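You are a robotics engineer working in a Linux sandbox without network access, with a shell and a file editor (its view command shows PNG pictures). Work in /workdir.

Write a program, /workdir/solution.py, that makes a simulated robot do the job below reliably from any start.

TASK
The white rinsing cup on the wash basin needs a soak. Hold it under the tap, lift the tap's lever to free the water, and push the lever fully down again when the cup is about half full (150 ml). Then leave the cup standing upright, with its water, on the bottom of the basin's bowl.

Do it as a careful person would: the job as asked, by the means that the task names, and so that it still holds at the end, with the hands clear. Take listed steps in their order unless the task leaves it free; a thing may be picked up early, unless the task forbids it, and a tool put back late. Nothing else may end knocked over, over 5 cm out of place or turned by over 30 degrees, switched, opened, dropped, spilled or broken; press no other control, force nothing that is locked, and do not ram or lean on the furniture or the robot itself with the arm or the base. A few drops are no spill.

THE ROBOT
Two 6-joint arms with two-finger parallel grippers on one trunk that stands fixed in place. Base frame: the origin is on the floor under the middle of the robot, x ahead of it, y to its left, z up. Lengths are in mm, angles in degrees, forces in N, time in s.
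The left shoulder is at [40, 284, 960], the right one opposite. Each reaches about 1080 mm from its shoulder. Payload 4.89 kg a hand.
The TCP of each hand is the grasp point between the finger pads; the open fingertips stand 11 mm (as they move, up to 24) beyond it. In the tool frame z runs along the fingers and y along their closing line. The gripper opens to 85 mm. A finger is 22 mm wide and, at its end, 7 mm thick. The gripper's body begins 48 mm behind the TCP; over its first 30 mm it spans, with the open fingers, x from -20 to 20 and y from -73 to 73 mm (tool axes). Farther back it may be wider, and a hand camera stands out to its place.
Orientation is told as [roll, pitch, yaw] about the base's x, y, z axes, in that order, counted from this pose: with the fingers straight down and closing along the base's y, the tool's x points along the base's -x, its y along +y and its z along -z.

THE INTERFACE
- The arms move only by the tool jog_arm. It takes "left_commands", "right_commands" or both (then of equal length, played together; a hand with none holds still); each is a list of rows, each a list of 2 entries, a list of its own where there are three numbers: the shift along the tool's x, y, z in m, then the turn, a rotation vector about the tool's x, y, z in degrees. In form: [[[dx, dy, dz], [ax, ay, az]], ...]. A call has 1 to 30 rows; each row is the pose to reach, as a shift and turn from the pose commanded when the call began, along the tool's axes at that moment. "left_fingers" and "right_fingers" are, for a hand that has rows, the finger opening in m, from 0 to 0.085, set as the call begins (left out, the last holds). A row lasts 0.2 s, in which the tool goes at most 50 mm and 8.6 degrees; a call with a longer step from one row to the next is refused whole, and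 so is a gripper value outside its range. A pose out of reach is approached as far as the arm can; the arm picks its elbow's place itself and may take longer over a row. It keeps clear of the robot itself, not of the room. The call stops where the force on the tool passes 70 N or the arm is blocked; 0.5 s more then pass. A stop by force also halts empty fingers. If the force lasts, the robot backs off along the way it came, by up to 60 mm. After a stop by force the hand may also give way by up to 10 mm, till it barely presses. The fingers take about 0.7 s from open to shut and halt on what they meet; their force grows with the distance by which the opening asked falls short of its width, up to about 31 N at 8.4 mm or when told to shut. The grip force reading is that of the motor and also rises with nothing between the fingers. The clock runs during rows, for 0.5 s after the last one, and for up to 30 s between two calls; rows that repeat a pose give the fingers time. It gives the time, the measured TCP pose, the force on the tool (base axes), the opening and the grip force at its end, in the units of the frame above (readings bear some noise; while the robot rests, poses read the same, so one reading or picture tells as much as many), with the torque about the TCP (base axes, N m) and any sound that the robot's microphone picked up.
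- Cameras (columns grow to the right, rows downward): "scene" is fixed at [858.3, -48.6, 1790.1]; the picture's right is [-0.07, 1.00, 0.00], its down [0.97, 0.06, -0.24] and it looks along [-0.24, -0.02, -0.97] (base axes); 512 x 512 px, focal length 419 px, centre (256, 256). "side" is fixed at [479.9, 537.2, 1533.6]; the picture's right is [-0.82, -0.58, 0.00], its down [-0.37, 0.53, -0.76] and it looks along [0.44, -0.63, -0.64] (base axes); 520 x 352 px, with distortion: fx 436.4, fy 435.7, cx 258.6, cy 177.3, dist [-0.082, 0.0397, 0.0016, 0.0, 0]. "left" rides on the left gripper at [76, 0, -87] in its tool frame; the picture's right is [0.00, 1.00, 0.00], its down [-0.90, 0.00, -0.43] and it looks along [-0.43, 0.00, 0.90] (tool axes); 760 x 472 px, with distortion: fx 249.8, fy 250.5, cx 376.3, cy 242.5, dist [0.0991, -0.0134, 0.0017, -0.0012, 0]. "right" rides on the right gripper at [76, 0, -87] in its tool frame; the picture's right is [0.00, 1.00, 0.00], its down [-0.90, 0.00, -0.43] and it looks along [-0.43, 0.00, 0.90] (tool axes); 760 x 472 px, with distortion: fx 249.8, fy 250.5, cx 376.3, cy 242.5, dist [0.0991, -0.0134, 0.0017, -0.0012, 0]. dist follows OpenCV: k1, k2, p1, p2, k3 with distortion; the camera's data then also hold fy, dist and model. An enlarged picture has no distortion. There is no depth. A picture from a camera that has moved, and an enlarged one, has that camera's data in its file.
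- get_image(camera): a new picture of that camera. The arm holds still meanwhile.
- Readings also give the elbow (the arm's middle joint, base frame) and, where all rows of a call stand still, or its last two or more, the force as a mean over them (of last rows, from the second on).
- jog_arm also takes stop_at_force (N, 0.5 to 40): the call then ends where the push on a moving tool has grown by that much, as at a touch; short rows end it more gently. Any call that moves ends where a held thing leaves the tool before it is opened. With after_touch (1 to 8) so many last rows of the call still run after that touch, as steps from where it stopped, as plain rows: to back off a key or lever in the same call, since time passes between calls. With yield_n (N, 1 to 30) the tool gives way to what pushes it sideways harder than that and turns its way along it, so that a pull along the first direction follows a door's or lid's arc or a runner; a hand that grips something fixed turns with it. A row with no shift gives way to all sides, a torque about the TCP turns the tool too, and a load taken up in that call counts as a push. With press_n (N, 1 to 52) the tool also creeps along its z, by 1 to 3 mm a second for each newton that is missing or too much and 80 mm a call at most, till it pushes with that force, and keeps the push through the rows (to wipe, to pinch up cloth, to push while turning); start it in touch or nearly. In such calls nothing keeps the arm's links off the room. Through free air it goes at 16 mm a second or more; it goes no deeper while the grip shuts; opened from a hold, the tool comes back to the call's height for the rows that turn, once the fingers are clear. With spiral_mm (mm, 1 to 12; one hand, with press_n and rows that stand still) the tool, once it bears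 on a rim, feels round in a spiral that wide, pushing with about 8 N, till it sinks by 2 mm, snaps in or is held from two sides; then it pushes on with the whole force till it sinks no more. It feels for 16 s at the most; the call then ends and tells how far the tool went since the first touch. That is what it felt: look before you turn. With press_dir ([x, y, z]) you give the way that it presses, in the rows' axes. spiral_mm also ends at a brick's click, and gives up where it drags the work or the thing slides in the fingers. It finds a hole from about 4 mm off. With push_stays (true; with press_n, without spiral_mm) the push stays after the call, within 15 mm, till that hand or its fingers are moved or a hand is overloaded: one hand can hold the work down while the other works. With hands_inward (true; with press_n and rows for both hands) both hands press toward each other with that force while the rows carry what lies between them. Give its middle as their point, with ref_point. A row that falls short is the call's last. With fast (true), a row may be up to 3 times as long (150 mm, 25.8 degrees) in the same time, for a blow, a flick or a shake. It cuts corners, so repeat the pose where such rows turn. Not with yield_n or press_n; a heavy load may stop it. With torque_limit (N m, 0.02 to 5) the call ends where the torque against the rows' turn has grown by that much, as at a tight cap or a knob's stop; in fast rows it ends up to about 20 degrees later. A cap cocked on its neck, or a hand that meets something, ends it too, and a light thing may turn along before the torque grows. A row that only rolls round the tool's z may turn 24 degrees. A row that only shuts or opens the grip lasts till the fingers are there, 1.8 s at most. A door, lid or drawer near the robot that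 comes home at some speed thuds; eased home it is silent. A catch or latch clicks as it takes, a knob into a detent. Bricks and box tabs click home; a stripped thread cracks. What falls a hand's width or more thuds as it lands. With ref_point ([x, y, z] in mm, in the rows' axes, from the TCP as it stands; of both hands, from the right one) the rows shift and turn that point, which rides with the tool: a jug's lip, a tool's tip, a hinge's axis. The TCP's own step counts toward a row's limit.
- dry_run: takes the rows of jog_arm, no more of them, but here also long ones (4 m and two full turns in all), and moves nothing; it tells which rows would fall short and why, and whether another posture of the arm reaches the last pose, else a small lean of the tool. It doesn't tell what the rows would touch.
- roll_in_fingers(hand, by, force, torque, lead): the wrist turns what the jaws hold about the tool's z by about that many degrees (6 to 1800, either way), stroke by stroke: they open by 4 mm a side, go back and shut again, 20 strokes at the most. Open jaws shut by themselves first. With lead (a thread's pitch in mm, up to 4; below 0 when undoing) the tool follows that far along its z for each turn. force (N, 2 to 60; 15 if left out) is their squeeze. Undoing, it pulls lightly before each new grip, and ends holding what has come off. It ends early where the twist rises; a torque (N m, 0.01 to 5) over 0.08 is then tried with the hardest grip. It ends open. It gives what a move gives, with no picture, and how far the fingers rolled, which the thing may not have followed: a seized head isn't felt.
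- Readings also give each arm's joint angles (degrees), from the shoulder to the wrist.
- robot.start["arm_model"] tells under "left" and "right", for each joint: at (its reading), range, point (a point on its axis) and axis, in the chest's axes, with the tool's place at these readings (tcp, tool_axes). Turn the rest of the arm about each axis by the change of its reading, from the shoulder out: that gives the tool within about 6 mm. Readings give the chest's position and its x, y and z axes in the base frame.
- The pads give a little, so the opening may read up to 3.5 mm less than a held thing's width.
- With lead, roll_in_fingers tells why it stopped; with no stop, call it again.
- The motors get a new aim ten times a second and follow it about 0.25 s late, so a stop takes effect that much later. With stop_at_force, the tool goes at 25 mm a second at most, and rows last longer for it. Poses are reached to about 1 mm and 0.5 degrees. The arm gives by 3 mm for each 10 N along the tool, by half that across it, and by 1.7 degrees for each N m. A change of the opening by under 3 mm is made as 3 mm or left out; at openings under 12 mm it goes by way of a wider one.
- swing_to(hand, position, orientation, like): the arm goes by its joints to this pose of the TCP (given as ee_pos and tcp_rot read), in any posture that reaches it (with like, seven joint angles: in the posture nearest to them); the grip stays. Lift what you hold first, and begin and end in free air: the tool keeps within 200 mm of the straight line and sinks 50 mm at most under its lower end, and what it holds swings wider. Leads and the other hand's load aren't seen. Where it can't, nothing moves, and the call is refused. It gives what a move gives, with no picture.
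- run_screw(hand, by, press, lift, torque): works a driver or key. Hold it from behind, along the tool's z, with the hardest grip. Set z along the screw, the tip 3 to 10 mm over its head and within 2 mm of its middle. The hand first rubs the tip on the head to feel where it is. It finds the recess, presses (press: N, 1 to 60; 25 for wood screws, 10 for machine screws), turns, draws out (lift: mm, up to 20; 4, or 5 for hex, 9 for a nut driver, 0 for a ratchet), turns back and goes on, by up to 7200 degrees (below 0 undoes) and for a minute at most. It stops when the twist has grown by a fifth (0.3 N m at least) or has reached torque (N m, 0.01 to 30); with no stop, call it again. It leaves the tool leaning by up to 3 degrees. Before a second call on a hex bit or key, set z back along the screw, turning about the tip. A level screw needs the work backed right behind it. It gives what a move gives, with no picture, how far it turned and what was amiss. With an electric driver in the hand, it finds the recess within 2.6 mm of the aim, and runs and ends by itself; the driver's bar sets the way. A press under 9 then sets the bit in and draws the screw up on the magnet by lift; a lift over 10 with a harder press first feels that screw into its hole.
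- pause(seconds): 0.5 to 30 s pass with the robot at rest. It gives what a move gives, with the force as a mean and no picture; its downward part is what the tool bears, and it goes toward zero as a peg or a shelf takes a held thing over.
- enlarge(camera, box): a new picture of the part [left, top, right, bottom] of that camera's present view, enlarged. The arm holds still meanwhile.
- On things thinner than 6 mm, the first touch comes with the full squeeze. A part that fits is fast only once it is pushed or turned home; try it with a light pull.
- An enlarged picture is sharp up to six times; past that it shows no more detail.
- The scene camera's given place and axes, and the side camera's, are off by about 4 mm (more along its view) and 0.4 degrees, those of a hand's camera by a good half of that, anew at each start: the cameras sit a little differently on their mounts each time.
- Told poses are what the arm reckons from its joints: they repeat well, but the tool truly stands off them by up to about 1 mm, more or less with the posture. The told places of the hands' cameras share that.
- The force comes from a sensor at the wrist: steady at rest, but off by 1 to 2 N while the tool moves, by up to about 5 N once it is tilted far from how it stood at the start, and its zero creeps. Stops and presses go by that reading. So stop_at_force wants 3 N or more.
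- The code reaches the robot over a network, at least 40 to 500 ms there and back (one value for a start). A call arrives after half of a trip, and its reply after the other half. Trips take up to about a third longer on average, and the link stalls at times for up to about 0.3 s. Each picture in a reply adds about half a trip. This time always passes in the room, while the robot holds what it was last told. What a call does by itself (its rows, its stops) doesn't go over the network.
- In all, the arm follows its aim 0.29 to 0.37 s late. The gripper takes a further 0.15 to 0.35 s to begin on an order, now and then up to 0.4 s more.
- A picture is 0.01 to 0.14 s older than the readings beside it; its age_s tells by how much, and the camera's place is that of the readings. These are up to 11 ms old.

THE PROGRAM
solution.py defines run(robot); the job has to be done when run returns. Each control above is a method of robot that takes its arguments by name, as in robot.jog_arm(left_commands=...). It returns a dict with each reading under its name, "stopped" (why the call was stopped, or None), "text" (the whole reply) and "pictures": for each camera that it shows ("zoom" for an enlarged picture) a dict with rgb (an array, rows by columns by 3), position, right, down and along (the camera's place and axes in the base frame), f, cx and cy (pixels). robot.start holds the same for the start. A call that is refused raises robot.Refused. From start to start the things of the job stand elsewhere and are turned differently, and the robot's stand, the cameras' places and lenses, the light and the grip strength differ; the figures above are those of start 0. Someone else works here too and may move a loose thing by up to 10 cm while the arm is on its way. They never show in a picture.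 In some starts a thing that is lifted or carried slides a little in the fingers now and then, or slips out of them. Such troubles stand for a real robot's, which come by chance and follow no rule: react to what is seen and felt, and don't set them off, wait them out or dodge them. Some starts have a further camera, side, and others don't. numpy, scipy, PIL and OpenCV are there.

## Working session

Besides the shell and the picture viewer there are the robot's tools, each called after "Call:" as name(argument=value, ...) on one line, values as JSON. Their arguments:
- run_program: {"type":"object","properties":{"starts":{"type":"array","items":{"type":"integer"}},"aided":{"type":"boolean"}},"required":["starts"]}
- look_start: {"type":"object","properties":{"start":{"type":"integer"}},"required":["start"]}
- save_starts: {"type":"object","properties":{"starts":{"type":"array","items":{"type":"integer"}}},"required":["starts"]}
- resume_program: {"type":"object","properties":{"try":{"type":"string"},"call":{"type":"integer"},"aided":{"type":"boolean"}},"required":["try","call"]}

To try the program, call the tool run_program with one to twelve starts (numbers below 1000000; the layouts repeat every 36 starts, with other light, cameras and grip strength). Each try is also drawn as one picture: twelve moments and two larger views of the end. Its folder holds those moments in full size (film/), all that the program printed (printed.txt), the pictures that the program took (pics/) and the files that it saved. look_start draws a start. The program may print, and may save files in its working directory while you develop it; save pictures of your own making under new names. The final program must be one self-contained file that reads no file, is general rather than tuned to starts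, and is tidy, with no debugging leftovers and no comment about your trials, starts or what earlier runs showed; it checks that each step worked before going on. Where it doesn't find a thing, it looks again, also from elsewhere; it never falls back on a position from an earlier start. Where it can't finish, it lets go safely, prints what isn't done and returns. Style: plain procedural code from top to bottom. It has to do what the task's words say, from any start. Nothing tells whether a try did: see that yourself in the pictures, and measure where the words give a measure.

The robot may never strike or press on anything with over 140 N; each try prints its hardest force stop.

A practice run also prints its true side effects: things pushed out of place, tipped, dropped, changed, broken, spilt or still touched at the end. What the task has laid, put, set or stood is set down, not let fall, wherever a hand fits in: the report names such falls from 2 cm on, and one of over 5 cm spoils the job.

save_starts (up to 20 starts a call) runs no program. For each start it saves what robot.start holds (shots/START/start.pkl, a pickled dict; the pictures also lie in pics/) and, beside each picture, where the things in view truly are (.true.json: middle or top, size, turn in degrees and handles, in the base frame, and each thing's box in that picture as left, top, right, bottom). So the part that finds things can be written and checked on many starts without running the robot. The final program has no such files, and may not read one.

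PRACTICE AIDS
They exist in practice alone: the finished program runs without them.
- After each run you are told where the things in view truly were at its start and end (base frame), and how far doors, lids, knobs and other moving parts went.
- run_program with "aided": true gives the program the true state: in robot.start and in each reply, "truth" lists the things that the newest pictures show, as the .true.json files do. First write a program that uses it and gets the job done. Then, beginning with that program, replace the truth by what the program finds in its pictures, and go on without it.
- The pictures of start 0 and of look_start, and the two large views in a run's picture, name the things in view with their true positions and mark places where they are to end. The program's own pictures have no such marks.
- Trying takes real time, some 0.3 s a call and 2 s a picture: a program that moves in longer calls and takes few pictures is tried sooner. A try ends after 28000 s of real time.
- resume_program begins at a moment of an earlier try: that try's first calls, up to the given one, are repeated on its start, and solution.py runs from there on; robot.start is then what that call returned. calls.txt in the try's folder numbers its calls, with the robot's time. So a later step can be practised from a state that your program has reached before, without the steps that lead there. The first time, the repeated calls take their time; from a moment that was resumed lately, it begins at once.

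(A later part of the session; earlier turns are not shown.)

Call:
run_program(starts=[170,171,172,173,174,175,176,177,178,179,520,556])

```text
start 170: the program ran to its end; ended at 93 s after 66 calls; force stops 0; side effects: none; picture: runs/043_start170/film.png
truly, at the start (base frame, mm): rinsing cup middle [992.0, 190.0, 868.0], turned 164.0 degrees; wash basin top [805.0, 3.0, 677.0], turned -90.0 degrees; hair oil spray spray button middle [438.0, -249.0, 759.0], slid to -0.0 (shut 0.0, open 5.0); foot spray can cap middle [483.0, -277.0, 745.0], turned -70.0 degrees; face wash bottle pump middle [980.0, -167.0, 1048.0], slid to -0.0 (shut 0.0, open 14.0)
truly, at the end (base frame, mm): rinsing cup middle [805.0, 2.0, 724.0], turned 137.0 degrees; wash basin top [805.0, 3.0, 677.0], turned -90.0 degrees; basin tap lever middle [984.0, 16.0, 914.0], turned to 0.0 degrees (shut 0.0, open 26.0); basin tap heat collar middle [988.0, 7.0, 889.0], turned to -2.9 degrees (shut -45.0, open 45.0); face wash bottle middle [986.0, -164.0, 920.0], turned -58.0 degrees; face wash bottle pump middle [980.0, -167.0, 1048.0], slid to -0.0 (shut 0.0, open 14.0)
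truly, parts that move: hair oil spray spray button slides from 0 (shut) to 5 (open) mm: -0 at the start, -0 to -0 on the way, -0 at the end; face wash bottle pump slides from 0 (shut) to 14 (open) mm: -0 at the start, -0 to -0 on the way, -0 at the end; basin tap lever turns from 0 (shut) to 26 (open) degrees: -0 at the start, -0 to 5.1 on the way, 0 at the end; basin tap heat collar turns from -45 (shut) to 45 (open) degrees: 0 at the start, -2.9 to 0 on the way, -2.9 at the end
Done: the tap is shut and the cup stands in the bowl with about 144 ml.

start 171: the program ran to its end; ended at 109 s after 66 calls; force stops 0; side effects: none; picture: runs/043_start171/film.png
truly, at the start (base frame, mm): rinsing cup middle [981.0, 89.0, 868.0], turned 6.0 degrees; wash basin top [805.0, -47.0, 677.0], turned -90.0 degrees; hair oil spray spray button middle [437.0, -299.0, 759.0], slid to -0.0 (shut 0.0, open 5.0); foot spray can cap middle [483.0, -327.0, 745.0], turned -70.0 degrees; body spray can cap middle [410.0, -334.0, 713.0], turned 105.0 degrees; sheen spray can cap middle [300.0, -329.0, 735.0], turned 155.0 degrees; talc spray can cap middle [461.0, -409.0, 696.0], turned -90.0 degrees; face mist bottle spray button middle [545.0, -462.0, 724.0], slid to -0.0 (shut 0.0, open 5.0); toothbrush middle [545.0, -352.0, 664.0], turned 165.0 degrees; toothbrush middle [514.0, -364.0, 664.0], turned -123.0 degrees; toothbrush middle [565.0, -376.0, 664.0], turned 94.0 degrees; toothbrush middle [516.0, -396.0, 664.0], turned -50.0 degrees; sun lotion bottle flip lid middle [402.0, -529.0, 747.0], turned to -0.0 degrees (shut 0.0, open 150.0)
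truly, at the end (base frame, mm): rinsing cup middle [805.0, -47.0, 724.0], turned -25.0 degrees; wash basin top [805.0, -47.0, 677.0], turned -90.0 degrees; basin tap lever middle [984.0, -34.0, 914.0], turned to -0.0 degrees (shut 0.0, open 26.0); basin tap heat collar middle [988.0, -43.0, 889.0], turned to -1.7 degrees (shut -45.0, open 45.0); face wash bottle middle [986.0, -214.0, 920.0], turned -58.0 degrees; face wash bottle pump middle [980.0, -217.0, 1048.0], slid to -0.0 (shut 0.0, open 14.0)
truly, parts that move: hair oil spray spray button slides from 0 (shut) to 5 (open) mm: -0 at the start, -0 to -0 on the way, -0 at the end; face mist bottle spray button slides from 0 (shut) to 5 (open) mm: -0 at the start, -0 to -0 on the way, -0 at the end; sun lotion bottle flip lid turns from 0 (shut) to 150 (open) degrees: -0 at the start, -0 to -0 on the way, -0 at the end; basin tap lever turns from 0 (shut) to 26 (open) degrees: -0 at the start, -0 to 4.8 on the way, -0 at the end; basin tap heat collar turns from -45 (shut) to 45 (open) degrees: 0 at the start, -1.7 to 0.1 on the way, -1.7 at the end; face wash bottle pump slides from 0 (shut) to 14 (open) mm: -0 at the start, -0 to -0 on the way, -0 at the end; basin stop valve turns from 0 (shut) to 90 (open) degrees: 90 at the start, 90 to 90 on the way, 90 at the end
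Done: the tap is shut and the cup stands in the bowl with about 147 ml.

start 172: the program ran to its end; ended at 81 s after 72 calls; force stops 0; side effects: none; picture: runs/043_start172/film.png
truly, at the start (base frame, mm): rinsing cup middle [979.0, 68.0, 868.0], turned -102.0 degrees; wash basin top [805.0, -47.0, 677.0], turned -90.0 degrees; hair oil spray spray button middle [438.0, -299.0, 759.0], slid to -0.0 (shut 0.0, open 5.0); foot spray can cap middle [483.0, -327.0, 745.0], turned -70.0 degrees; body spray can cap middle [410.0, -334.0, 713.0], turned 105.0 degrees
truly, at the end (base frame, mm): rinsing cup middle [805.0, -47.0, 724.0], turned -133.0 degrees; wash basin top [805.0, -47.0, 677.0], turned -90.0 degrees; basin tap lever middle [984.0, -34.0, 914.0], turned to 0.0 degrees (shut 0.0, open 26.0); basin tap heat collar middle [988.0, -43.0, 889.0], turned to -2.6 degrees (shut -45.0, open 45.0); face wash bottle middle [986.0, -214.0, 920.0], turned -58.0 degrees; face wash bottle pump middle [980.0, -217.0, 1048.0], slid to -0.0 (shut 0.0, open 14.0)
truly, parts that move: hair oil spray spray button slides from 0 (shut) to 5 (open) mm: -0 at the start, -0 to -0 on the way, -0 at the end; basin tap lever turns from 0 (shut) to 26 (open) degrees: -0 at the start, -0 to 5.5 on the way, 0 at the end; basin tap heat collar turns from -45 (shut) to 45 (open) degrees: 0 at the start, -2.6 to 0 on the way, -2.6 at the end; face wash bottle pump slides from 0 (shut) to 14 (open) mm: -0 at the start, -0 to -0 on the way, -0 at the end
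Done: the tap is shut and the cup stands in the bowl with about 144 ml.

start 173: the program ran to its end; ended at 83 s after 72 calls; force stops 0; side effects: none; picture: runs/043_start173/film.png
truly, at the start (base frame, mm): rinsing cup middle [976.0, 120.0, 868.0], turned 180.0 degrees; wash basin top [805.0, 3.0, 677.0], turned -90.0 degrees; hair oil spray spray button middle [438.0, -249.0, 759.0], slid to -0.0 (shut 0.0, open 5.0); foot spray can cap middle [483.0, -277.0, 745.0], turned -70.0 degrees; body spray can cap middle [410.0, -284.0, 713.0], turned 105.0 degrees; sheen spray can cap middle [301.0, -279.0, 735.0], turned 155.0 degrees; talc spray can cap middle [461.0, -359.0, 696.0], turned -90.0 degrees; face mist bottle spray button middle [545.0, -412.0, 724.0], slid to -0.0 (shut 0.0, open 5.0); toothbrush middle [545.0, -301.0, 664.0], turned 165.0 degrees; toothbrush middle [514.0, -314.0, 664.0], turned -123.0 degrees; toothbrush middle [566.0, -326.0, 664.0], turned 94.0 degrees; toothbrush middle [516.0, -346.0, 664.0], turned -50.0 degrees
truly, at the end (base frame, mm): rinsing cup middle [805.0, 1.0, 724.0], turned 149.0 degrees; wash basin top [805.0, 3.0, 677.0], turned -90.0 degrees; basin tap lever middle [984.0, 16.0, 914.0], turned to 0.0 degrees (shut 0.0, open 26.0); basin tap heat collar middle [988.0, 7.0, 889.0], turned to -2.9 degrees (shut -45.0, open 45.0); face wash bottle middle [986.0, -164.0, 920.0], turned -58.0 degrees; face wash bottle pump middle [980.0, -167.0, 1048.0], slid to -0.0 (shut 0.0, open 14.0)
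truly, parts that move: hair oil spray spray button slides from 0 (shut) to 5 (open) mm: -0 at the start, -0 to -0 on the way, -0 at the end; face mist bottle spray button slides from 0 (shut) to 5 (open) mm: -0 at the start, -0 to -0 on the way, -0 at the end; basin tap lever turns from 0 (shut) to 26 (open) degrees: -0 at the start, -0 to 5.1 on the way, 0 at the end; basin tap heat collar turns from -45 (shut) to 45 (open) degrees: 0 at the start, -2.9 to 0 on the way, -2.9 at the end; face wash bottle pump slides from 0 (shut) to 14 (open) mm: -0 at the start, -0 to -0 on the way, -0 at the end
Done: the tap is shut and the cup stands in the bowl with about 151 ml.

start 174: the program ran to its end; ended at 98 s after 75 calls; force stops 0; side effects: none; picture: runs/043_start174/film.png
truly, at the start (base frame, mm): rinsing cup middle [974.0, 41.0, 868.0], turned 176.0 degrees; wash basin top [805.0, -47.0, 677.0], turned -90.0 degrees; foot spray can cap middle [483.0, -327.0, 745.0], turned -70.0 degrees; hair oil spray spray button middle [437.0, -299.0, 759.0], slid to -0.0 (shut 0.0, open 5.0)
truly, at the end (base frame, mm): rinsing cup middle [805.0, -48.0, 724.0], turned 145.0 degrees; wash basin top [805.0, -47.0, 677.0], turned -90.0 degrees; basin tap lever middle [984.0, -34.0, 914.0], turned to 0.0 degrees (shut 0.0, open 26.0); basin tap heat collar middle [988.0, -43.0, 889.0], turned to -2.5 degrees (shut -45.0, open 45.0); face wash bottle middle [986.0, -214.0, 920.0], turned -58.0 degrees
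truly, parts that move: hair oil spray spray button slides from 0 (shut) to 5 (open) mm: -0 at the start, -0 to -0 on the way, -0 at the end; basin tap lever turns from 0 (shut) to 26 (open) degrees: -0 at the start, -0 to 5.6 on the way, 0 at the end; basin tap heat collar turns from -45 (shut) to 45 (open) degrees: 0 at the start, -2.8 to 0 on the way, -2.5 at the end; face wash bottle pump slides from 0 (shut) to 14 (open) mm: -0 at the start, -0 to -0 on the way, -0 at the end; basin stop valve turns from 0 (shut) to 90 (open) degrees: 90 at the start, 90 to 90 on the way, 90 at the end
Done: the tap is shut and the cup stands in the bowl with about 157 ml.

start 175: the program ran to its end; ended at 91 s after 69 calls; force stops 0; side effects: none; picture: runs/043_start175/film.png
truly, at the start (base frame, mm): rinsing cup middle [993.0, 123.0, 868.0], turned -153.0 degrees; wash basin top [805.0, -47.0, 677.0], turned -90.0 degrees; foot spray can cap middle [483.0, -327.0, 745.0], turned -70.0 degrees; hair oil spray spray button middle [437.0, -299.0, 759.0], slid to -0.0 (shut 0.0, open 5.0); face wash bottle pump middle [980.0, -217.0, 1048.0], slid to -0.0 (shut 0.0, open 14.0); body spray can cap middle [410.0, -334.0, 713.0], turned 105.0 degrees; toothbrush middle [545.0, -352.0, 664.0], turned 165.0 degrees; face mist bottle spray button middle [545.0, -462.0, 724.0], slid to -0.0 (shut 0.0, open 5.0); face wash bottle middle [986.0, -214.0, 920.0], turned -58.0 degrees; talc spray can cap middle [461.0, -409.0, 696.0], turned -90.0 degrees; toothbrush middle [514.0, -364.0, 664.0], turned -123.0 degrees; toothbrush middle [565.0, -376.0, 664.0], turned 94.0 degrees
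truly, at the end (base frame, mm): rinsing cup middle [805.0, -47.0, 724.0], turned -180.0 degrees; wash basin top [805.0, -47.0, 677.0], turned -90.0 degrees; basin tap lever middle [984.0, -34.0, 914.0], turned to -0.0 degrees (shut 0.0, open 26.0); basin tap heat collar middle [988.0, -43.0, 889.0], turned to -3.2 degrees (shut -45.0, open 45.0); face wash bottle middle [986.0, -214.0, 920.0], turned -58.0 degrees; face wash bottle pump middle [980.0, -217.0, 1048.0], slid to -0.0 (shut 0.0, open 14.0)
truly, parts that move: hair oil spray spray button slides from 0 (shut) to 5 (open) mm: -0 at the start, -0 to -0 on the way, -0 at the end; face wash bottle pump slides from 0 (shut) to 14 (open) mm: -0 at the start, -0 to -0 on the way, -0 at the end; face mist bottle spray button slides from 0 (shut) to 5 (open) mm: -0 at the start, -0 to -0 on the way, -0 at the end; basin tap lever turns from 0 (shut) to 26 (open) degrees: -0 at the start, -0 to 4.7 on the way, -0 at the end; basin tap heat collar turns from -45 (shut) to 45 (open) degrees: 0 at the start, -3.2 to 0 on the way, -3.2 at the end
Done: the tap is shut and the cup stands in the bowl with about 142 ml.

start 176: the program ran to its end; ended at 109 s after 63 calls; force stops 0; side effects: none; picture: runs/043_start176/film.png
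truly, at the start (base frame, mm): rinsing cup middle [966.0, 15.0, 868.0], turned 0.0 degrees; wash basin top [805.0, -97.0, 677.0], turned -90.0 degrees; hair oil spray spray button middle [437.0, -349.0, 759.0], slid to -0.0 (shut 0.0, open 5.0); foot spray can cap middle [483.0, -377.0, 745.0], turned -70.0 degrees; face wash bottle pump middle [980.0, -267.0, 1048.0], slid to -0.0 (shut 0.0, open 14.0)
truly, at the end (base frame, mm): rinsing cup middle [805.0, -97.0, 724.0], turned -29.0 degrees; wash basin top [805.0, -97.0, 677.0], turned -90.0 degrees; basin tap lever middle [984.0, -84.0, 914.0], turned to -0.0 degrees (shut 0.0, open 26.0); basin tap heat collar middle [988.0, -93.0, 889.0], turned to -2.5 degrees (shut -45.0, open 45.0); face wash bottle middle [986.0, -264.0, 920.0], turned -58.0 degrees; face wash bottle pump middle [980.0, -267.0, 1048.0], slid to -0.0 (shut 0.0, open 14.0)
truly, parts that move: hair oil spray spray button slides from 0 (shut) to 5 (open) mm: -0 at the start, -0 to -0 on the way, -0 at the end; face wash bottle pump slides from 0 (shut) to 14 (open) mm: -0 at the start, -0 to -0 on the way, -0 at the end; basin tap lever turns from 0 (shut) to 26 (open) degrees: -0 at the start, -0 to 4.9 on the way, -0 at the end; basin tap heat collar turns from -45 (shut) to 45 (open) degrees: 0 at the start, -2.5 to 0.4 on the way, -2.5 at the end; basin stop valve turns from 0 (shut) to 90 (open) degrees: 90 at the start, 90 to 90 on the way, 90 at the end
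Done: the tap is shut and the cup stands in the bowl with about 144 ml.

start 177: the program ran to its end; ended at 94 s after 72 calls; force stops 0; side effects: none; picture: runs/043_start177/film.png
truly, at the start (base frame, mm): rinsing cup middle [971.0, 44.0, 868.0], turned -80.0 degrees; wash basin top [805.0, -47.0, 677.0], turned -90.0 degrees; hair oil spray spray button middle [437.0, -299.0, 759.0], slid to -0.0 (shut 0.0, open 5.0); foot spray can cap middle [483.0, -327.0, 745.0], turned -70.0 degrees
truly, at the end (base frame, mm): rinsing cup middle [805.0, -47.0, 724.0], turned -109.0 degrees; wash basin top [805.0, -47.0, 677.0], turned -90.0 degrees; basin tap lever middle [984.0, -34.0, 914.0], turned to -0.0 degrees (shut 0.0, open 26.0); basin tap heat collar middle [988.0, -43.0, 889.0], turned to -2.1 degrees (shut -45.0, open 45.0); face wash bottle middle [986.0, -214.0, 920.0], turned -58.0 degrees; face wash bottle pump middle [980.0, -217.0, 1048.0], slid to -0.0 (shut 0.0, open 14.0)
truly, parts that move: hair oil spray spray button slides from 0 (shut) to 5 (open) mm: -0 at the start, -0 to -0 on the way, -0 at the end; basin tap lever turns from 0 (shut) to 26 (open) degrees: -0 at the start, -0 to 4.5 on the way, -0 at the end; basin tap heat collar turns from -45 (shut) to 45 (open) degrees: 0 at the start, -2.1 to 0.5 on the way, -2.1 at the end; face wash bottle pump slides from 0 (shut) to 14 (open) mm: -0 at the start, -0 to -0 on the way, -0 at the end
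Done: the tap is shut and the cup stands in the bowl with about 153 ml.

start 178: the program ran to its end; ended at 83 s after 78 calls; force stops 0; side effects: none; picture: runs/043_start178/film.png
truly, at the start (base frame, mm): rinsing cup middle [948.0, -122.0, 868.0], turned 154.0 degrees; wash basin top [755.0, -197.0, 677.0], turned -90.0 degrees; hair oil spray spray button middle [388.0, -449.0, 759.0], slid to -0.0 (shut 0.0, open 5.0); foot spray can cap middle [433.0, -477.0, 745.0], turned -70.0 degrees; face wash bottle pump middle [930.0, -367.0, 1048.0], slid to -0.0 (shut 0.0, open 14.0); body spray can cap middle [360.0, -484.0, 713.0], turned 105.0 degrees
truly, at the end (base frame, mm): rinsing cup middle [755.0, -198.0, 724.0], turned 123.0 degrees; wash basin top [755.0, -197.0, 677.0], turned -90.0 degrees; basin tap lever middle [934.0, -184.0, 914.0], turned to -0.0 degrees (shut 0.0, open 26.0); basin tap heat collar middle [938.0, -193.0, 889.0], turned to -4.2 degrees (shut -45.0, open 45.0); face wash bottle middle [936.0, -364.0, 920.0], turned -58.0 degrees; face wash bottle pump middle [930.0, -367.0, 1048.0], slid to -0.0 (shut 0.0, open 14.0)
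truly, parts that move: hair oil spray spray button slides from 0 (shut) to 5 (open) mm: -0 at the start, -0 to -0 on the way, -0 at the end; face wash bottle pump slides from 0 (shut) to 14 (open) mm: -0 at the start, -0 to -0 on the way, -0 at the end; basin tap lever turns from 0 (shut) to 26 (open) degrees: -0 at the start, -0 to 4.8 on the way, -0 at the end; basin tap heat collar turns from -45 (shut) to 45 (open) degrees: -0 at the start, -4.2 to -0 on the way, -4.2 at the end
Done: the tap is shut and the cup stands in the bowl with about 147 ml.

start 179: the program ran to its end; ended at 92 s after 69 calls; force stops 0; side effects: none; picture: runs/043_start179/film.png
truly, at the start (base frame, mm): rinsing cup middle [975.0, 176.0, 867.0], turned 99.0 degrees; wash basin top [805.0, 3.0, 677.0], turned -90.0 degrees; hair oil spray spray button middle [437.0, -249.0, 759.0], slid to -0.0 (shut 0.0, open 5.0); foot spray can cap middle [483.0, -277.0, 745.0], turned -70.0 degrees; body spray can cap middle [410.0, -284.0, 713.0], turned 105.0 degrees; sheen spray can cap middle [300.0, -279.0, 735.0], turned 155.0 degrees; face mist bottle spray button middle [545.0, -412.0, 724.0], slid to -0.0 (shut 0.0, open 5.0); talc spray can cap middle [461.0, -359.0, 696.0], turned -90.0 degrees; toothbrush middle [545.0, -302.0, 664.0], turned 165.0 degrees; toothbrush middle [514.0, -314.0, 664.0], turned -123.0 degrees; toothbrush middle [565.0, -326.0, 664.0], turned 94.0 degrees
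truly, at the end (base frame, mm): rinsing cup middle [805.0, 4.0, 724.0], turned 69.0 degrees; wash basin top [805.0, 3.0, 677.0], turned -90.0 degrees; basin tap lever middle [984.0, 16.0, 914.0], turned to -0.0 degrees (shut 0.0, open 26.0); basin tap heat collar middle [988.0, 7.0, 889.0], turned to -2.7 degrees (shut -45.0, open 45.0); face wash bottle middle [986.0, -164.0, 920.0], turned -58.0 degrees; face wash bottle pump middle [980.0, -167.0, 1048.0], slid to -0.0 (shut 0.0, open 14.0)
truly, parts that move: hair oil spray spray button slides from 0 (shut) to 5 (open) mm: -0 at the start, -0 to -0 on the way, -0 at the end; face mist bottle spray button slides from 0 (shut) to 5 (open) mm: -0 at the start, -0 to -0 on the way, -0 at the end; basin tap lever turns from 0 (shut) to 26 (open) degrees: -0 at the start, -0 to 4.6 on the way, -0 at the end; basin tap heat collar turns from -45 (shut) to 45 (open) degrees: 0 at the start, -2.7 to 0 on the way, -2.7 at the end; face wash bottle pump slides from 0 (shut) to 14 (open) mm: -0 at the start, -0 to -0 on the way, -0 at the end; basin stop valve turns from 0 (shut) to 90 (open) degrees: 90 at the start, 90 to 90 on the way, 90 at the end
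Done: the tap is shut and the cup stands in the bowl with about 138 ml.

start 520: the program ran to its end; ended at 146 s after 72 calls; force stops 0; side effects: none; picture: runs/043_start520/film.png
truly, at the start (base frame, mm): rinsing cup middle [678.0, -706.0, 868.0], turned -82.0 degrees; wash basin top [501.0, -638.0, 677.0], turned -135.0 degrees
truly, at the end (base frame, mm): rinsing cup middle [500.0, -637.0, 724.0], turned -125.0 degrees; wash basin top [501.0, -638.0, 677.0], turned -135.0 degrees; basin tap lever middle [638.0, -755.0, 914.0], turned to -0.0 degrees (shut 0.0, open 26.0); basin tap heat collar middle [633.0, -764.0, 889.0], turned to 2.0 degrees (shut -45.0, open 45.0); face wash bottle middle [510.0, -883.0, 920.0], turned -103.0 degrees; face wash bottle pump middle [504.0, -881.0, 1048.0], slid to -0.0 (shut 0.0, open 14.0)
truly, parts that move: basin tap lever turns from 0 (shut) to 26 (open) degrees: -0 at the start, -0 to 4.7 on the way, -0 at the end; basin tap heat collar turns from -45 (shut) to 45 (open) degrees: -0 at the start, -0 to 2 on the way, 2 at the end; face wash bottle pump slides from 0 (shut) to 14 (open) mm: -0 at the start, -0 to -0 on the way, -0 at the end
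Done: the tap is shut and the cup stands in the bowl with about 151 ml.

start 556: the program ran to its end; ended at 106 s after 57 calls; force stops 0; side effects: none; picture: runs/043_start556/film.png
truly, at the start (base frame, mm): rinsing cup middle [678.0, -706.0, 868.0], turned -82.0 degrees; wash basin top [501.0, -638.0, 677.0], turned -135.0 degrees; hair oil spray spray button middle [63.0, -555.0, 759.0], slid to -0.0 (shut 0.0, open 5.0)
truly, at the end (base frame, mm): rinsing cup middle [501.0, -636.0, 724.0], turned -130.0 degrees; wash basin top [501.0, -638.0, 677.0], turned -135.0 degrees; basin tap lever middle [638.0, -755.0, 914.0], turned to -0.0 degrees (shut 0.0, open 26.0); basin tap heat collar middle [633.0, -764.0, 889.0], turned to 1.6 degrees (shut -45.0, open 45.0); face wash bottle middle [510.0, -883.0, 920.0], turned -103.0 degrees; face wash bottle pump middle [504.0, -881.0, 1048.0], slid to -0.0 (shut 0.0, open 14.0)
truly, parts that move: hair oil spray spray button slides from 0 (shut) to 5 (open) mm: -0 at the start, -0 to -0 on the way, -0 at the end; basin tap lever turns from 0 (shut) to 26 (open) degrees: -0 at the start, -0 to 6.9 on the way, -0 at the end; basin tap heat collar turns from -45 (shut) to 45 (open) degrees: -0 at the start, -0 to 1.6 on the way, 1.6 at the end; face wash bottle pump slides from 0 (shut) to 14 (open) mm: -0 at the start, -0 to -0 on the way, -0 at the end
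Done: the tap is shut and the cup stands in the bowl with about 157 ml.
```

```bash
cd /workdir; cat > dev/ends.py <<'E'
import sys,glob
from PIL import Image,ImageDraw
D=sorted(glob.glob('/workdir/runs/%s_start*'%sys.argv[1]));B=Image.new('RGB',(4*400,3*250))
for k,d in enumerate(D):
    im=Image.open(d+'/film.png').crop((640,600,1280,1000)).resize((400,250));ImageDraw.Draw(im).text((4,4),d.split('_')[-1],fill=(255,0,0));B.paste(im,(k%4*400,k//4*250))
B.save('/workdir/v/ends.png')
E
python3 dev/ends.py 043
```

```text
(no output)
```

View /workdir/v/ends.png

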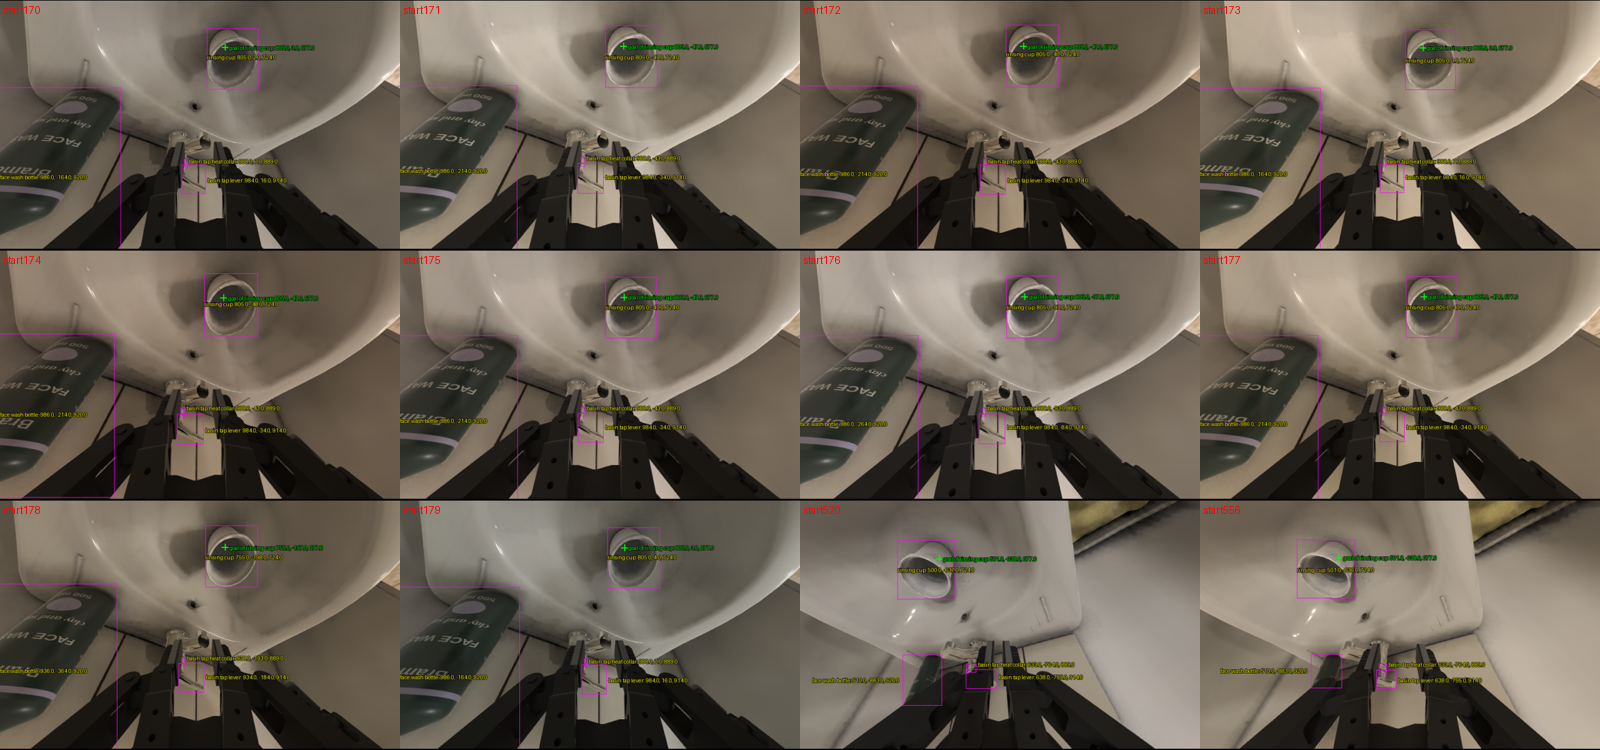

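Call:
run_program(starts=[180,181,182,183,184,185,186,187,188,189,190,191])

```text
start 180: the program ran to its end; ended at 100 s after 68 calls; force stops 0; side effects: none; picture: runs/044_start180/film.png
truly, at the start (base frame, mm): rinsing cup middle [986.0, 34.0, 868.0], turned 20.0 degrees; wash basin top [805.0, -47.0, 677.0], turned -90.0 degrees; foot spray can cap middle [483.0, -327.0, 745.0], turned -70.0 degrees; hair oil spray spray button middle [437.0, -299.0, 759.0], slid to -0.0 (shut 0.0, open 5.0); face wash bottle pump middle [980.0, -217.0, 1048.0], slid to -0.0 (shut 0.0, open 14.0); face mist bottle spray button middle [545.0, -462.0, 724.0], slid to -0.0 (shut 0.0, open 5.0)
truly, at the end (base frame, mm): rinsing cup middle [805.0, -46.0, 724.0], turned -14.0 degrees; wash basin top [805.0, -47.0, 677.0], turned -90.0 degrees; basin tap lever middle [984.0, -34.0, 914.0], turned to -0.0 degrees (shut 0.0, open 26.0); basin tap heat collar middle [988.0, -43.0, 889.0], turned to -2.8 degrees (shut -45.0, open 45.0); face wash bottle middle [986.0, -214.0, 920.0], turned -58.0 degrees; face wash bottle pump middle [980.0, -217.0, 1048.0], slid to -0.0 (shut 0.0, open 14.0)
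truly, parts that move: hair oil spray spray button slides from 0 (shut) to 5 (open) mm: -0 at the start, -0 to -0 on the way, -0 at the end; face wash bottle pump slides from 0 (shut) to 14 (open) mm: -0 at the start, -0 to -0 on the way, -0 at the end; face mist bottle spray button slides from 0 (shut) to 5 (open) mm: -0 at the start, -0 to -0 on the way, -0 at the end; basin tap lever turns from 0 (shut) to 26 (open) degrees: -0 at the start, -0 to 5.3 on the way, -0 at the end; basin tap heat collar turns from -45 (shut) to 45 (open) degrees: 0 at the start, -2.8 to 0 on the way, -2.8 at the end
Done: the tap is shut and the cup stands in the bowl with about 149 ml.

start 181: the program ran to its end; ended at 92 s after 66 calls; force stops 0; side effects: none; picture: runs/044_start181/film.png
truly, at the start (base frame, mm): rinsing cup middle [993.0, 129.0, 868.0], turned -101.0 degrees; wash basin top [805.0, 3.0, 677.0], turned -90.0 degrees; foot spray can cap middle [483.0, -277.0, 745.0], turned -70.0 degrees; face wash bottle pump middle [980.0, -167.0, 1048.0], slid to -0.0 (shut 0.0, open 14.0); hair oil spray spray button middle [437.0, -249.0, 759.0], slid to -0.0 (shut 0.0, open 5.0); face wash bottle middle [986.0, -164.0, 920.0], turned -58.0 degrees; face mist bottle spray button middle [545.0, -412.0, 724.0], slid to -0.0 (shut 0.0, open 5.0); body spray can cap middle [410.0, -284.0, 713.0], turned 105.0 degrees; toothbrush middle [545.0, -302.0, 664.0], turned 165.0 degrees; toothbrush middle [565.0, -326.0, 664.0], turned 94.0 degrees; talc spray can cap middle [461.0, -359.0, 696.0], turned -90.0 degrees; toothbrush middle [514.0, -314.0, 664.0], turned -123.0 degrees; toothbrush middle [548.0, -354.0, 664.0], turned 22.0 degrees
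truly, at the end (base frame, mm): rinsing cup middle [805.0, 2.0, 724.0], turned -132.0 degrees; wash basin top [805.0, 3.0, 677.0], turned -90.0 degrees; basin tap lever middle [984.0, 16.0, 914.0], turned to 0.0 degrees (shut 0.0, open 26.0); basin tap heat collar middle [988.0, 7.0, 889.0], turned to -2.8 degrees (shut -45.0, open 45.0); face wash bottle middle [986.0, -164.0, 920.0], turned -58.0 degrees; face wash bottle pump middle [980.0, -167.0, 1048.0], slid to -0.0 (shut 0.0, open 14.0)
truly, parts that move: face wash bottle pump slides from 0 (shut) to 14 (open) mm: -0 at the start, -0 to -0 on the way, -0 at the end; hair oil spray spray button slides from 0 (shut) to 5 (open) mm: -0 at the start, -0 to -0 on the way, -0 at the end; face mist bottle spray button slides from 0 (shut) to 5 (open) mm: -0 at the start, -0 to -0 on the way, -0 at the end; basin tap lever turns from 0 (shut) to 26 (open) degrees: -0 at the start, -0 to 5.2 on the way, 0 at the end; basin tap heat collar turns from -45 (shut) to 45 (open) degrees: 0 at the start, -2.8 to 0 on the way, -2.8 at the end
Done: the tap is shut and the cup stands in the bowl with about 157 ml.

start 182: the program ran to its end; ended at 121 s after 93 calls; force stops 0; side effects: none; picture: runs/044_start182/film.png
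truly, at the start (base frame, mm): rinsing cup middle [979.0, 147.0, 867.0], turned 30.0 degrees; wash basin top [805.0, -47.0, 677.0], turned -90.0 degrees; hair oil spray spray button middle [437.0, -299.0, 759.0], slid to -0.0 (shut 0.0, open 5.0); foot spray can cap middle [483.0, -327.0, 745.0], turned -70.0 degrees
truly, at the end (base frame, mm): rinsing cup middle [805.0, -47.0, 724.0], turned -2.0 degrees; wash basin top [805.0, -47.0, 677.0], turned -90.0 degrees; basin tap lever middle [984.0, -34.0, 914.0], turned to -0.0 degrees (shut 0.0, open 26.0); basin tap heat collar middle [988.0, -43.0, 889.0], turned to -2.5 degrees (shut -45.0, open 45.0); face wash bottle middle [986.0, -214.0, 920.0], turned -58.0 degrees; face wash bottle pump middle [980.0, -217.0, 1048.0], slid to -0.0 (shut 0.0, open 14.0)
truly, parts that move: hair oil spray spray button slides from 0 (shut) to 5 (open) mm: -0 at the start, -0 to -0 on the way, -0 at the end; basin tap lever turns from 0 (shut) to 26 (open) degrees: -0 at the start, -0 to 5.1 on the way, -0 at the end; basin tap heat collar turns from -45 (shut) to 45 (open) degrees: 0 at the start, -2.5 to 0 on the way, -2.5 at the end; face wash bottle pump slides from 0 (shut) to 14 (open) mm: -0 at the start, -0 to -0 on the way, -0 at the end
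Done: the tap is shut and the cup stands in the bowl with about 136 ml.

start 183: the program ran to its end; ended at 86 s after 69 calls; force stops 0; side effects: none; picture: runs/044_start183/film.png
truly, at the start (base frame, mm): rinsing cup middle [984.0, -71.0, 868.0], turned -90.0 degrees; wash basin top [805.0, -147.0, 677.0], turned -90.0 degrees; face wash bottle pump middle [980.0, -317.0, 1048.0], slid to -0.0 (shut 0.0, open 14.0); foot spray can cap middle [483.0, -427.0, 745.0], turned -70.0 degrees; face wash bottle middle [986.0, -314.0, 920.0], turned -58.0 degrees; hair oil spray spray button middle [437.0, -399.0, 759.0], slid to -0.0 (shut 0.0, open 5.0); face mist bottle spray button middle [545.0, -562.0, 724.0], slid to -0.0 (shut 0.0, open 5.0)
truly, at the end (base frame, mm): rinsing cup middle [805.0, -147.0, 724.0], turned -122.0 degrees; wash basin top [805.0, -147.0, 677.0], turned -90.0 degrees; basin tap lever middle [984.0, -134.0, 914.0], turned to -0.0 degrees (shut 0.0, open 26.0); basin tap heat collar middle [988.0, -143.0, 889.0], turned to -2.4 degrees (shut -45.0, open 45.0); face wash bottle middle [986.0, -314.0, 920.0], turned -58.0 degrees; face wash bottle pump middle [980.0, -317.0, 1048.0], slid to -0.0 (shut 0.0, open 14.0)
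truly, parts that move: face wash bottle pump slides from 0 (shut) to 14 (open) mm: -0 at the start, -0 to -0 on the way, -0 at the end; hair oil spray spray button slides from 0 (shut) to 5 (open) mm: -0 at the start, -0 to -0 on the way, -0 at the end; face mist bottle spray button slides from 0 (shut) to 5 (open) mm: -0 at the start, -0 to -0 on the way, -0 at the end; basin tap lever turns from 0 (shut) to 26 (open) degrees: 0.6 at the start, -0 to 5.6 on the way, -0 at the end; basin tap heat collar turns from -45 (shut) to 45 (open) degrees: -0.1 at the start, -2.4 to -0.1 on the way, -2.4 at the end
Done: the tap is shut and the cup stands in the bowl with about 140 ml.

start 184: the program ran to its end; ended at 89 s after 66 calls; force stops 0; side effects: none; picture: runs/044_start184/film.png
truly, at the start (base frame, mm): rinsing cup middle [998.0, 167.0, 868.0], turned -86.0 degrees; wash basin top [805.0, 3.0, 677.0], turned -90.0 degrees; face wash bottle pump middle [980.0, -167.0, 1048.0], slid to -0.0 (shut 0.0, open 14.0); foot spray can cap middle [483.0, -277.0, 745.0], turned -70.0 degrees; hair oil spray spray button middle [437.0, -249.0, 759.0], slid to -0.0 (shut 0.0, open 5.0); face wash bottle middle [986.0, -164.0, 920.0], turned -58.0 degrees; basin tap lever middle [985.0, 16.0, 914.0], turned to -0.0 degrees (shut 0.0, open 26.0); face mist bottle spray button middle [545.0, -412.0, 724.0], slid to -0.0 (shut 0.0, open 5.0); toothbrush middle [545.0, -302.0, 664.0], turned 165.0 degrees; body spray can cap middle [410.0, -284.0, 713.0], turned 105.0 degrees; basin tap heat collar middle [988.0, 7.0, 889.0], turned to 0.0 degrees (shut -45.0, open 45.0); toothbrush middle [565.0, -326.0, 664.0], turned 94.0 degrees; toothbrush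 middle [514.0, -314.0, 664.0], turned -123.0 degrees
truly, at the end (base frame, mm): rinsing cup middle [805.0, 2.0, 724.0], turned -115.0 degrees; wash basin top [805.0, 3.0, 677.0], turned -90.0 degrees; basin tap lever middle [984.0, 16.0, 914.0], turned to 0.0 degrees (shut 0.0, open 26.0); basin tap heat collar middle [988.0, 7.0, 889.0], turned to -3.0 degrees (shut -45.0, open 45.0); face wash bottle middle [986.0, -164.0, 920.0], turned -58.0 degrees; face wash bottle pump middle [980.0, -167.0, 1048.0], slid to -0.0 (shut 0.0, open 14.0)
truly, parts that move: face wash bottle pump slides from 0 (shut) to 14 (open) mm: -0 at the start, -0 to -0 on the way, -0 at the end; hair oil spray spray button slides from 0 (shut) to 5 (open) mm: -0 at the start, -0 to -0 on the way, -0 at the end; basin tap lever turns from 0 (shut) to 26 (open) degrees: -0 at the start, -0 to 5.4 on the way, 0 at the end; face mist bottle spray button slides from 0 (shut) to 5 (open) mm: -0 at the start, -0 to -0 on the way, -0 at the end; basin tap heat collar turns from -45 (shut) to 45 (open) degrees: 0 at the start, -3 to 0 on the way, -3 at the end
Done: the tap is shut and the cup stands in the bowl with about 149 ml.

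start 185: the program ran to its end; ended at 90 s after 69 calls; force stops 0; side effects: none; picture: runs/044_start185/film.png
truly, at the start (base frame, mm): rinsing cup middle [958.0, 164.0, 867.0], turned 85.0 degrees; wash basin top [805.0, 3.0, 677.0], turned -90.0 degrees; foot spray can cap middle [483.0, -277.0, 745.0], turned -70.0 degrees; hair oil spray spray button middle [437.0, -249.0, 759.0], slid to -0.0 (shut 0.0, open 5.0); face wash bottle pump middle [980.0, -167.0, 1048.0], slid to -0.0 (shut 0.0, open 14.0)
truly, at the end (base frame, mm): rinsing cup middle [805.0, 3.0, 724.0], turned 56.0 degrees; wash basin top [805.0, 3.0, 677.0], turned -90.0 degrees; basin tap lever middle [984.0, 16.0, 914.0], turned to 0.0 degrees (shut 0.0, open 26.0); basin tap heat collar middle [988.0, 7.0, 889.0], turned to -2.3 degrees (shut -45.0, open 45.0); face wash bottle middle [986.0, -164.0, 920.0], turned -58.0 degrees; face wash bottle pump middle [980.0, -167.0, 1048.0], slid to -0.0 (shut 0.0, open 14.0)
truly, parts that move: hair oil spray spray button slides from 0 (shut) to 5 (open) mm: -0 at the start, -0 to -0 on the way, -0 at the end; face wash bottle pump slides from 0 (shut) to 14 (open) mm: -0 at the start, -0 to -0 on the way, -0 at the end; basin tap lever turns from 0 (shut) to 26 (open) degrees: -0 at the start, -0 to 5.6 on the way, 0 at the end; basin tap heat collar turns from -45 (shut) to 45 (open) degrees: 0 at the start, -2.3 to 0 on the way, -2.3 at the end
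Done: the tap is shut and the cup stands in the bowl with about 153 ml.

start 186: the program ran to its end; ended at 95 s after 66 calls; force stops 0; side effects: none; picture: runs/044_start186/film.png
truly, at the start (base frame, mm): rinsing cup middle [977.0, 73.0, 868.0], turned -74.0 degrees; wash basin top [805.0, -97.0, 677.0], turned -90.0 degrees; hair oil spray spray button middle [437.0, -349.0, 759.0], slid to -0.0 (shut 0.0, open 5.0); foot spray can cap middle [483.0, -377.0, 745.0], turned -70.0 degrees
truly, at the end (base frame, mm): rinsing cup middle [805.0, -97.0, 724.0], turned -103.0 degrees; wash basin top [805.0, -97.0, 677.0], turned -90.0 degrees; basin tap lever middle [984.0, -84.0, 914.0], turned to -0.0 degrees (shut 0.0, open 26.0); basin tap heat collar middle [988.0, -93.0, 889.0], turned to -3.2 degrees (shut -45.0, open 45.0); face wash bottle middle [986.0, -264.0, 920.0], turned -58.0 degrees; face wash bottle pump middle [980.0, -267.0, 1048.0], slid to -0.0 (shut 0.0, open 14.0)
truly, parts that move: hair oil spray spray button slides from 0 (shut) to 5 (open) mm: -0 at the start, -0 to -0 on the way, -0 at the end; basin tap lever turns from 0 (shut) to 26 (open) degrees: -0 at the start, -0 to 5.2 on the way, -0 at the end; basin tap heat collar turns from -45 (shut) to 45 (open) degrees: 0 at the start, -3.2 to 0 on the way, -3.2 at the end; face wash bottle pump slides from 0 (shut) to 14 (open) mm: -0 at the start, -0 to -0 on the way, -0 at the end
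Done: the tap is shut and the cup stands in the bowl with about 147 ml.

start 187: the program ran to its end; ended at 103 s after 66 calls; force stops 0; side effects: none; picture: runs/044_start187/film.png
truly, at the start (base frame, mm): rinsing cup middle [999.0, 52.0, 868.0], turned -156.0 degrees; wash basin top [805.0, -47.0, 677.0], turned -90.0 degrees; hair oil spray spray button middle [437.0, -299.0, 759.0], slid to -0.0 (shut 0.0, open 5.0); foot spray can cap middle [483.0, -327.0, 745.0], turned -70.0 degrees; body spray can cap middle [410.0, -334.0, 713.0], turned 105.0 degrees; sheen spray can cap middle [300.0, -329.0, 735.0], turned 155.0 degrees
truly, at the end (base frame, mm): rinsing cup middle [805.0, -47.0, 724.0], turned 173.0 degrees; wash basin top [805.0, -47.0, 677.0], turned -90.0 degrees; basin tap lever middle [984.0, -34.0, 914.0], turned to -0.0 degrees (shut 0.0, open 26.0); basin tap heat collar middle [988.0, -43.0, 889.0], turned to -4.1 degrees (shut -45.0, open 45.0); face wash bottle middle [986.0, -214.0, 920.0], turned -58.0 degrees; face wash bottle pump middle [980.0, -217.0, 1048.0], slid to -0.0 (shut 0.0, open 14.0)
truly, parts that move: hair oil spray spray button slides from 0 (shut) to 5 (open) mm: -0 at the start, -0 to -0 on the way, -0 at the end; basin tap lever turns from 0 (shut) to 26 (open) degrees: -0 at the start, -0 to 4.9 on the way, -0 at the end; basin tap heat collar turns from -45 (shut) to 45 (open) degrees: 0 at the start, -4.1 to 0 on the way, -4.1 at the end; face wash bottle pump slides from 0 (shut) to 14 (open) mm: -0 at the start, -0 to -0 on the way, -0 at the end
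Done: the tap is shut and the cup stands in the bowl with about 149 ml.

start 188: the program ran to its end; ended at 93 s after 66 calls; force stops 0; side effects: none; picture: runs/044_start188/film.png
truly, at the start (base frame, mm): rinsing cup middle [1000.0, 75.0, 868.0], turned 8.0 degrees; wash basin top [805.0, -47.0, 677.0], turned -90.0 degrees; face wash bottle pump middle [980.0, -217.0, 1048.0], slid to -0.0 (shut 0.0, open 14.0); foot spray can cap middle [483.0, -327.0, 745.0], turned -70.0 degrees; hair oil spray spray button middle [437.0, -299.0, 759.0], slid to -0.0 (shut 0.0, open 5.0)
truly, at the end (base frame, mm): rinsing cup middle [805.0, -48.0, 724.0], turned -24.0 degrees; wash basin top [805.0, -47.0, 677.0], turned -90.0 degrees; basin tap lever middle [984.0, -34.0, 914.0], turned to -0.0 degrees (shut 0.0, open 26.0); basin tap heat collar middle [988.0, -43.0, 889.0], turned to -2.7 degrees (shut -45.0, open 45.0); face wash bottle middle [986.0, -214.0, 920.0], turned -58.0 degrees; face wash bottle pump middle [980.0, -217.0, 1048.0], slid to -0.0 (shut 0.0, open 14.0)
truly, parts that move: face wash bottle pump slides from 0 (shut) to 14 (open) mm: -0 at the start, -0 to -0 on the way, -0 at the end; hair oil spray spray button slides from 0 (shut) to 5 (open) mm: -0 at the start, -0 to -0 on the way, -0 at the end; basin tap lever turns from 0 (shut) to 26 (open) degrees: -0 at the start, -0 to 5.1 on the way, -0 at the end; basin tap heat collar turns from -45 (shut) to 45 (open) degrees: 0 at the start, -2.7 to 0 on the way, -2.7 at the end
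Done: the tap is shut and the cup stands in the bowl with about 133 ml.

start 189: the program ran to its end; ended at 110 s after 63 calls; force stops 0; side effects: none; picture: runs/044_start189/film.png
truly, at the start (base frame, mm): rinsing cup middle [995.0, 77.0, 868.0], turned 96.0 degrees; wash basin top [805.0, -97.0, 677.0], turned -90.0 degrees; hair oil spray spray button middle [437.0, -349.0, 759.0], slid to -0.0 (shut 0.0, open 5.0); foot spray can cap middle [483.0, -377.0, 745.0], turned -70.0 degrees; body spray can cap middle [410.0, -384.0, 713.0], turned 105.0 degrees; sheen spray can cap middle [300.0, -379.0, 735.0], turned 155.0 degrees; toothbrush middle [545.0, -402.0, 664.0], turned 165.0 degrees; talc spray can cap middle [461.0, -459.0, 696.0], turned -90.0 degrees
truly, at the end (base frame, mm): rinsing cup middle [805.0, -96.0, 724.0], turned 65.0 degrees; wash basin top [805.0, -97.0, 677.0], turned -90.0 degrees; basin tap lever middle [984.0, -84.0, 914.0], turned to -0.0 degrees (shut 0.0, open 26.0); basin tap heat collar middle [988.0, -93.0, 889.0], turned to -3.9 degrees (shut -45.0, open 45.0); face wash bottle middle [986.0, -264.0, 920.0], turned -58.0 degrees; face wash bottle pump middle [980.0, -267.0, 1048.0], slid to -0.0 (shut 0.0, open 14.0)
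truly, parts that move: hair oil spray spray button slides from 0 (shut) to 5 (open) mm: -0 at the start, -0 to -0 on the way, -0 at the end; basin tap lever turns from 0 (shut) to 26 (open) degrees: -0 at the start, -0 to 5.2 on the way, -0 at the end; basin tap heat collar turns from -45 (shut) to 45 (open) degrees: 0 at the start, -3.9 to 0 on the way, -3.9 at the end; face wash bottle pump slides from 0 (shut) to 14 (open) mm: -0 at the start, -0 to -0 on the way, -0 at the end
Done: the tap is shut and the cup stands in the bowl with about 151 ml.

start 190: the program ran to its end; ended at 83 s after 78 calls; force stops 0; side effects: none; picture: runs/044_start190/film.png
truly, at the start (base frame, mm): rinsing cup middle [992.0, 61.0, 868.0], turned -110.0 degrees; wash basin top [805.0, -47.0, 677.0], turned -90.0 degrees; face wash bottle pump middle [980.0, -217.0, 1048.0], slid to -0.0 (shut 0.0, open 14.0); foot spray can cap middle [483.0, -327.0, 745.0], turned -70.0 degrees; hair oil spray spray button middle [437.0, -299.0, 759.0], slid to -0.0 (shut 0.0, open 5.0); face wash bottle middle [986.0, -214.0, 920.0], turned -58.0 degrees; face mist bottle spray button middle [545.0, -462.0, 724.0], slid to -0.0 (shut 0.0, open 5.0)
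truly, at the end (base frame, mm): rinsing cup middle [805.0, -47.0, 724.0], turned -140.0 degrees; wash basin top [805.0, -47.0, 677.0], turned -90.0 degrees; basin tap lever middle [984.0, -34.0, 914.0], turned to 0.0 degrees (shut 0.0, open 26.0); basin tap heat collar middle [988.0, -43.0, 889.0], turned to -3.2 degrees (shut -45.0, open 45.0); face wash bottle middle [986.0, -214.0, 920.0], turned -58.0 degrees; face wash bottle pump middle [980.0, -217.0, 1048.0], slid to -0.0 (shut 0.0, open 14.0)
truly, parts that move: face wash bottle pump slides from 0 (shut) to 14 (open) mm: -0 at the start, -0 to -0 on the way, -0 at the end; hair oil spray spray button slides from 0 (shut) to 5 (open) mm: -0 at the start, -0 to -0 on the way, -0 at the end; face mist bottle spray button slides from 0 (shut) to 5 (open) mm: -0 at the start, -0 to -0 on the way, -0 at the end; basin tap lever turns from 0 (shut) to 26 (open) degrees: -0 at the start, -0 to 5.2 on the way, 0 at the end; basin tap heat collar turns from -45 (shut) to 45 (open) degrees: 0 at the start, -3.2 to 0 on the way, -3.2 at the end
Done: the tap is shut and the cup stands in the bowl with about 149 ml.

start 191: the program ran to its end; ended at 91 s after 72 calls; force stops 0; side effects: none; picture: runs/044_start191/film.png
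truly, at the start (base frame, mm): rinsing cup middle [980.0, 63.0, 868.0], turned 32.0 degrees; wash basin top [805.0, -47.0, 677.0], turned -90.0 degrees; foot spray can cap middle [483.0, -327.0, 745.0], turned -70.0 degrees; hair oil spray spray button middle [437.0, -299.0, 759.0], slid to -0.0 (shut 0.0, open 5.0); body spray can cap middle [410.0, -334.0, 713.0], turned 105.0 degrees; face wash bottle pump middle [980.0, -217.0, 1048.0], slid to -0.0 (shut 0.0, open 14.0); face mist bottle spray button middle [545.0, -462.0, 724.0], slid to -0.0 (shut 0.0, open 5.0); toothbrush middle [545.0, -352.0, 664.0], turned 165.0 degrees; talc spray can cap middle [461.0, -409.0, 696.0], turned -90.0 degrees; toothbrush middle [514.0, -364.0, 664.0], turned -123.0 degrees; toothbrush middle [565.0, -376.0, 664.0], turned 94.0 degrees; sheen spray can cap middle [300.0, -329.0, 735.0], turned 155.0 degrees; toothbrush middle [516.0, -396.0, 664.0], turned -50.0 degrees; toothbrush middle [548.0, -404.0, 664.0], turned 22.0 degrees
truly, at the end (base frame, mm): rinsing cup middle [805.0, -45.0, 724.0], turned -1.0 degrees; wash basin top [805.0, -47.0, 677.0], turned -90.0 degrees; basin tap lever middle [984.0, -34.0, 914.0], turned to -0.0 degrees (shut 0.0, open 26.0); basin tap heat collar middle [988.0, -43.0, 889.0], turned to -2.7 degrees (shut -45.0, open 45.0); face wash bottle middle [986.0, -214.0, 920.0], turned -58.0 degrees; face wash bottle pump middle [980.0, -217.0, 1048.0], slid to -0.0 (shut 0.0, open 14.0)
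truly, parts that move: hair oil spray spray button slides from 0 (shut) to 5 (open) mm: -0 at the start, -0 to -0 on the way, -0 at the end; face wash bottle pump slides from 0 (shut) to 14 (open) mm: -0 at the start, -0 to -0 on the way, -0 at the end; face mist bottle spray button slides from 0 (shut) to 5 (open) mm: -0 at the start, -0 to -0 on the way, -0 at the end; basin tap lever turns from 0 (shut) to 26 (open) degrees: -0 at the start, -0 to 4.8 on the way, -0 at the end; basin tap heat collar turns from -45 (shut) to 45 (open) degrees: 0 at the start, -2.7 to 0 on the way, -2.7 at the end
Done: the tap is shut and the cup stands in the bowl with about 144 ml.
```

```bash
cd /workdir; for r in 044_start182 043_start520 044_start180; do awk '{printf "%s", substr($4,1,1)}' runs/$r/calls.txt; echo " $r"; done; ls runs/044_start182/pics/*.png | wc -l
python3 - <<'E'
import glob
from PIL import Image,ImageDraw
P=[p for p in sorted(glob.glob('/workdir/runs/044_start182/pics/*.png')) if '/000_' not in p]
B=Image.new('RGB',(8*200,6*124))
for k,p in enumerate(P[:48]):
    im=Image.open(p).convert('RGB').resize((200,124));ImageDraw.Draw(im).text((2,2),p.split('/')[-1][:-4],fill=(255,0,0));B.paste(im,(k%8*200,k//8*124))
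B.save('/workdir/v/a.png')
E
```

```text
jggjggjgjgjjjgjjggjggjgggjjjggpggpggpggpggpjjjggpggjjggjggjggjjpjjjgjgjgjjjjjggjggjggjjpjjjgj 044_start182
jgjgjgjgjgjgjjjgjjgjggjjjjgpgpgpgpgpgpjjjjpjjjgjgjgjgjgjjpjjjgjjjjjpjjpj 043_start520
jggjggjgjgjgjjjgjjggjggjgggjjjggpggpggpggpjjjggpggjjggjggjggjjpjjjgj 044_start180
48
```

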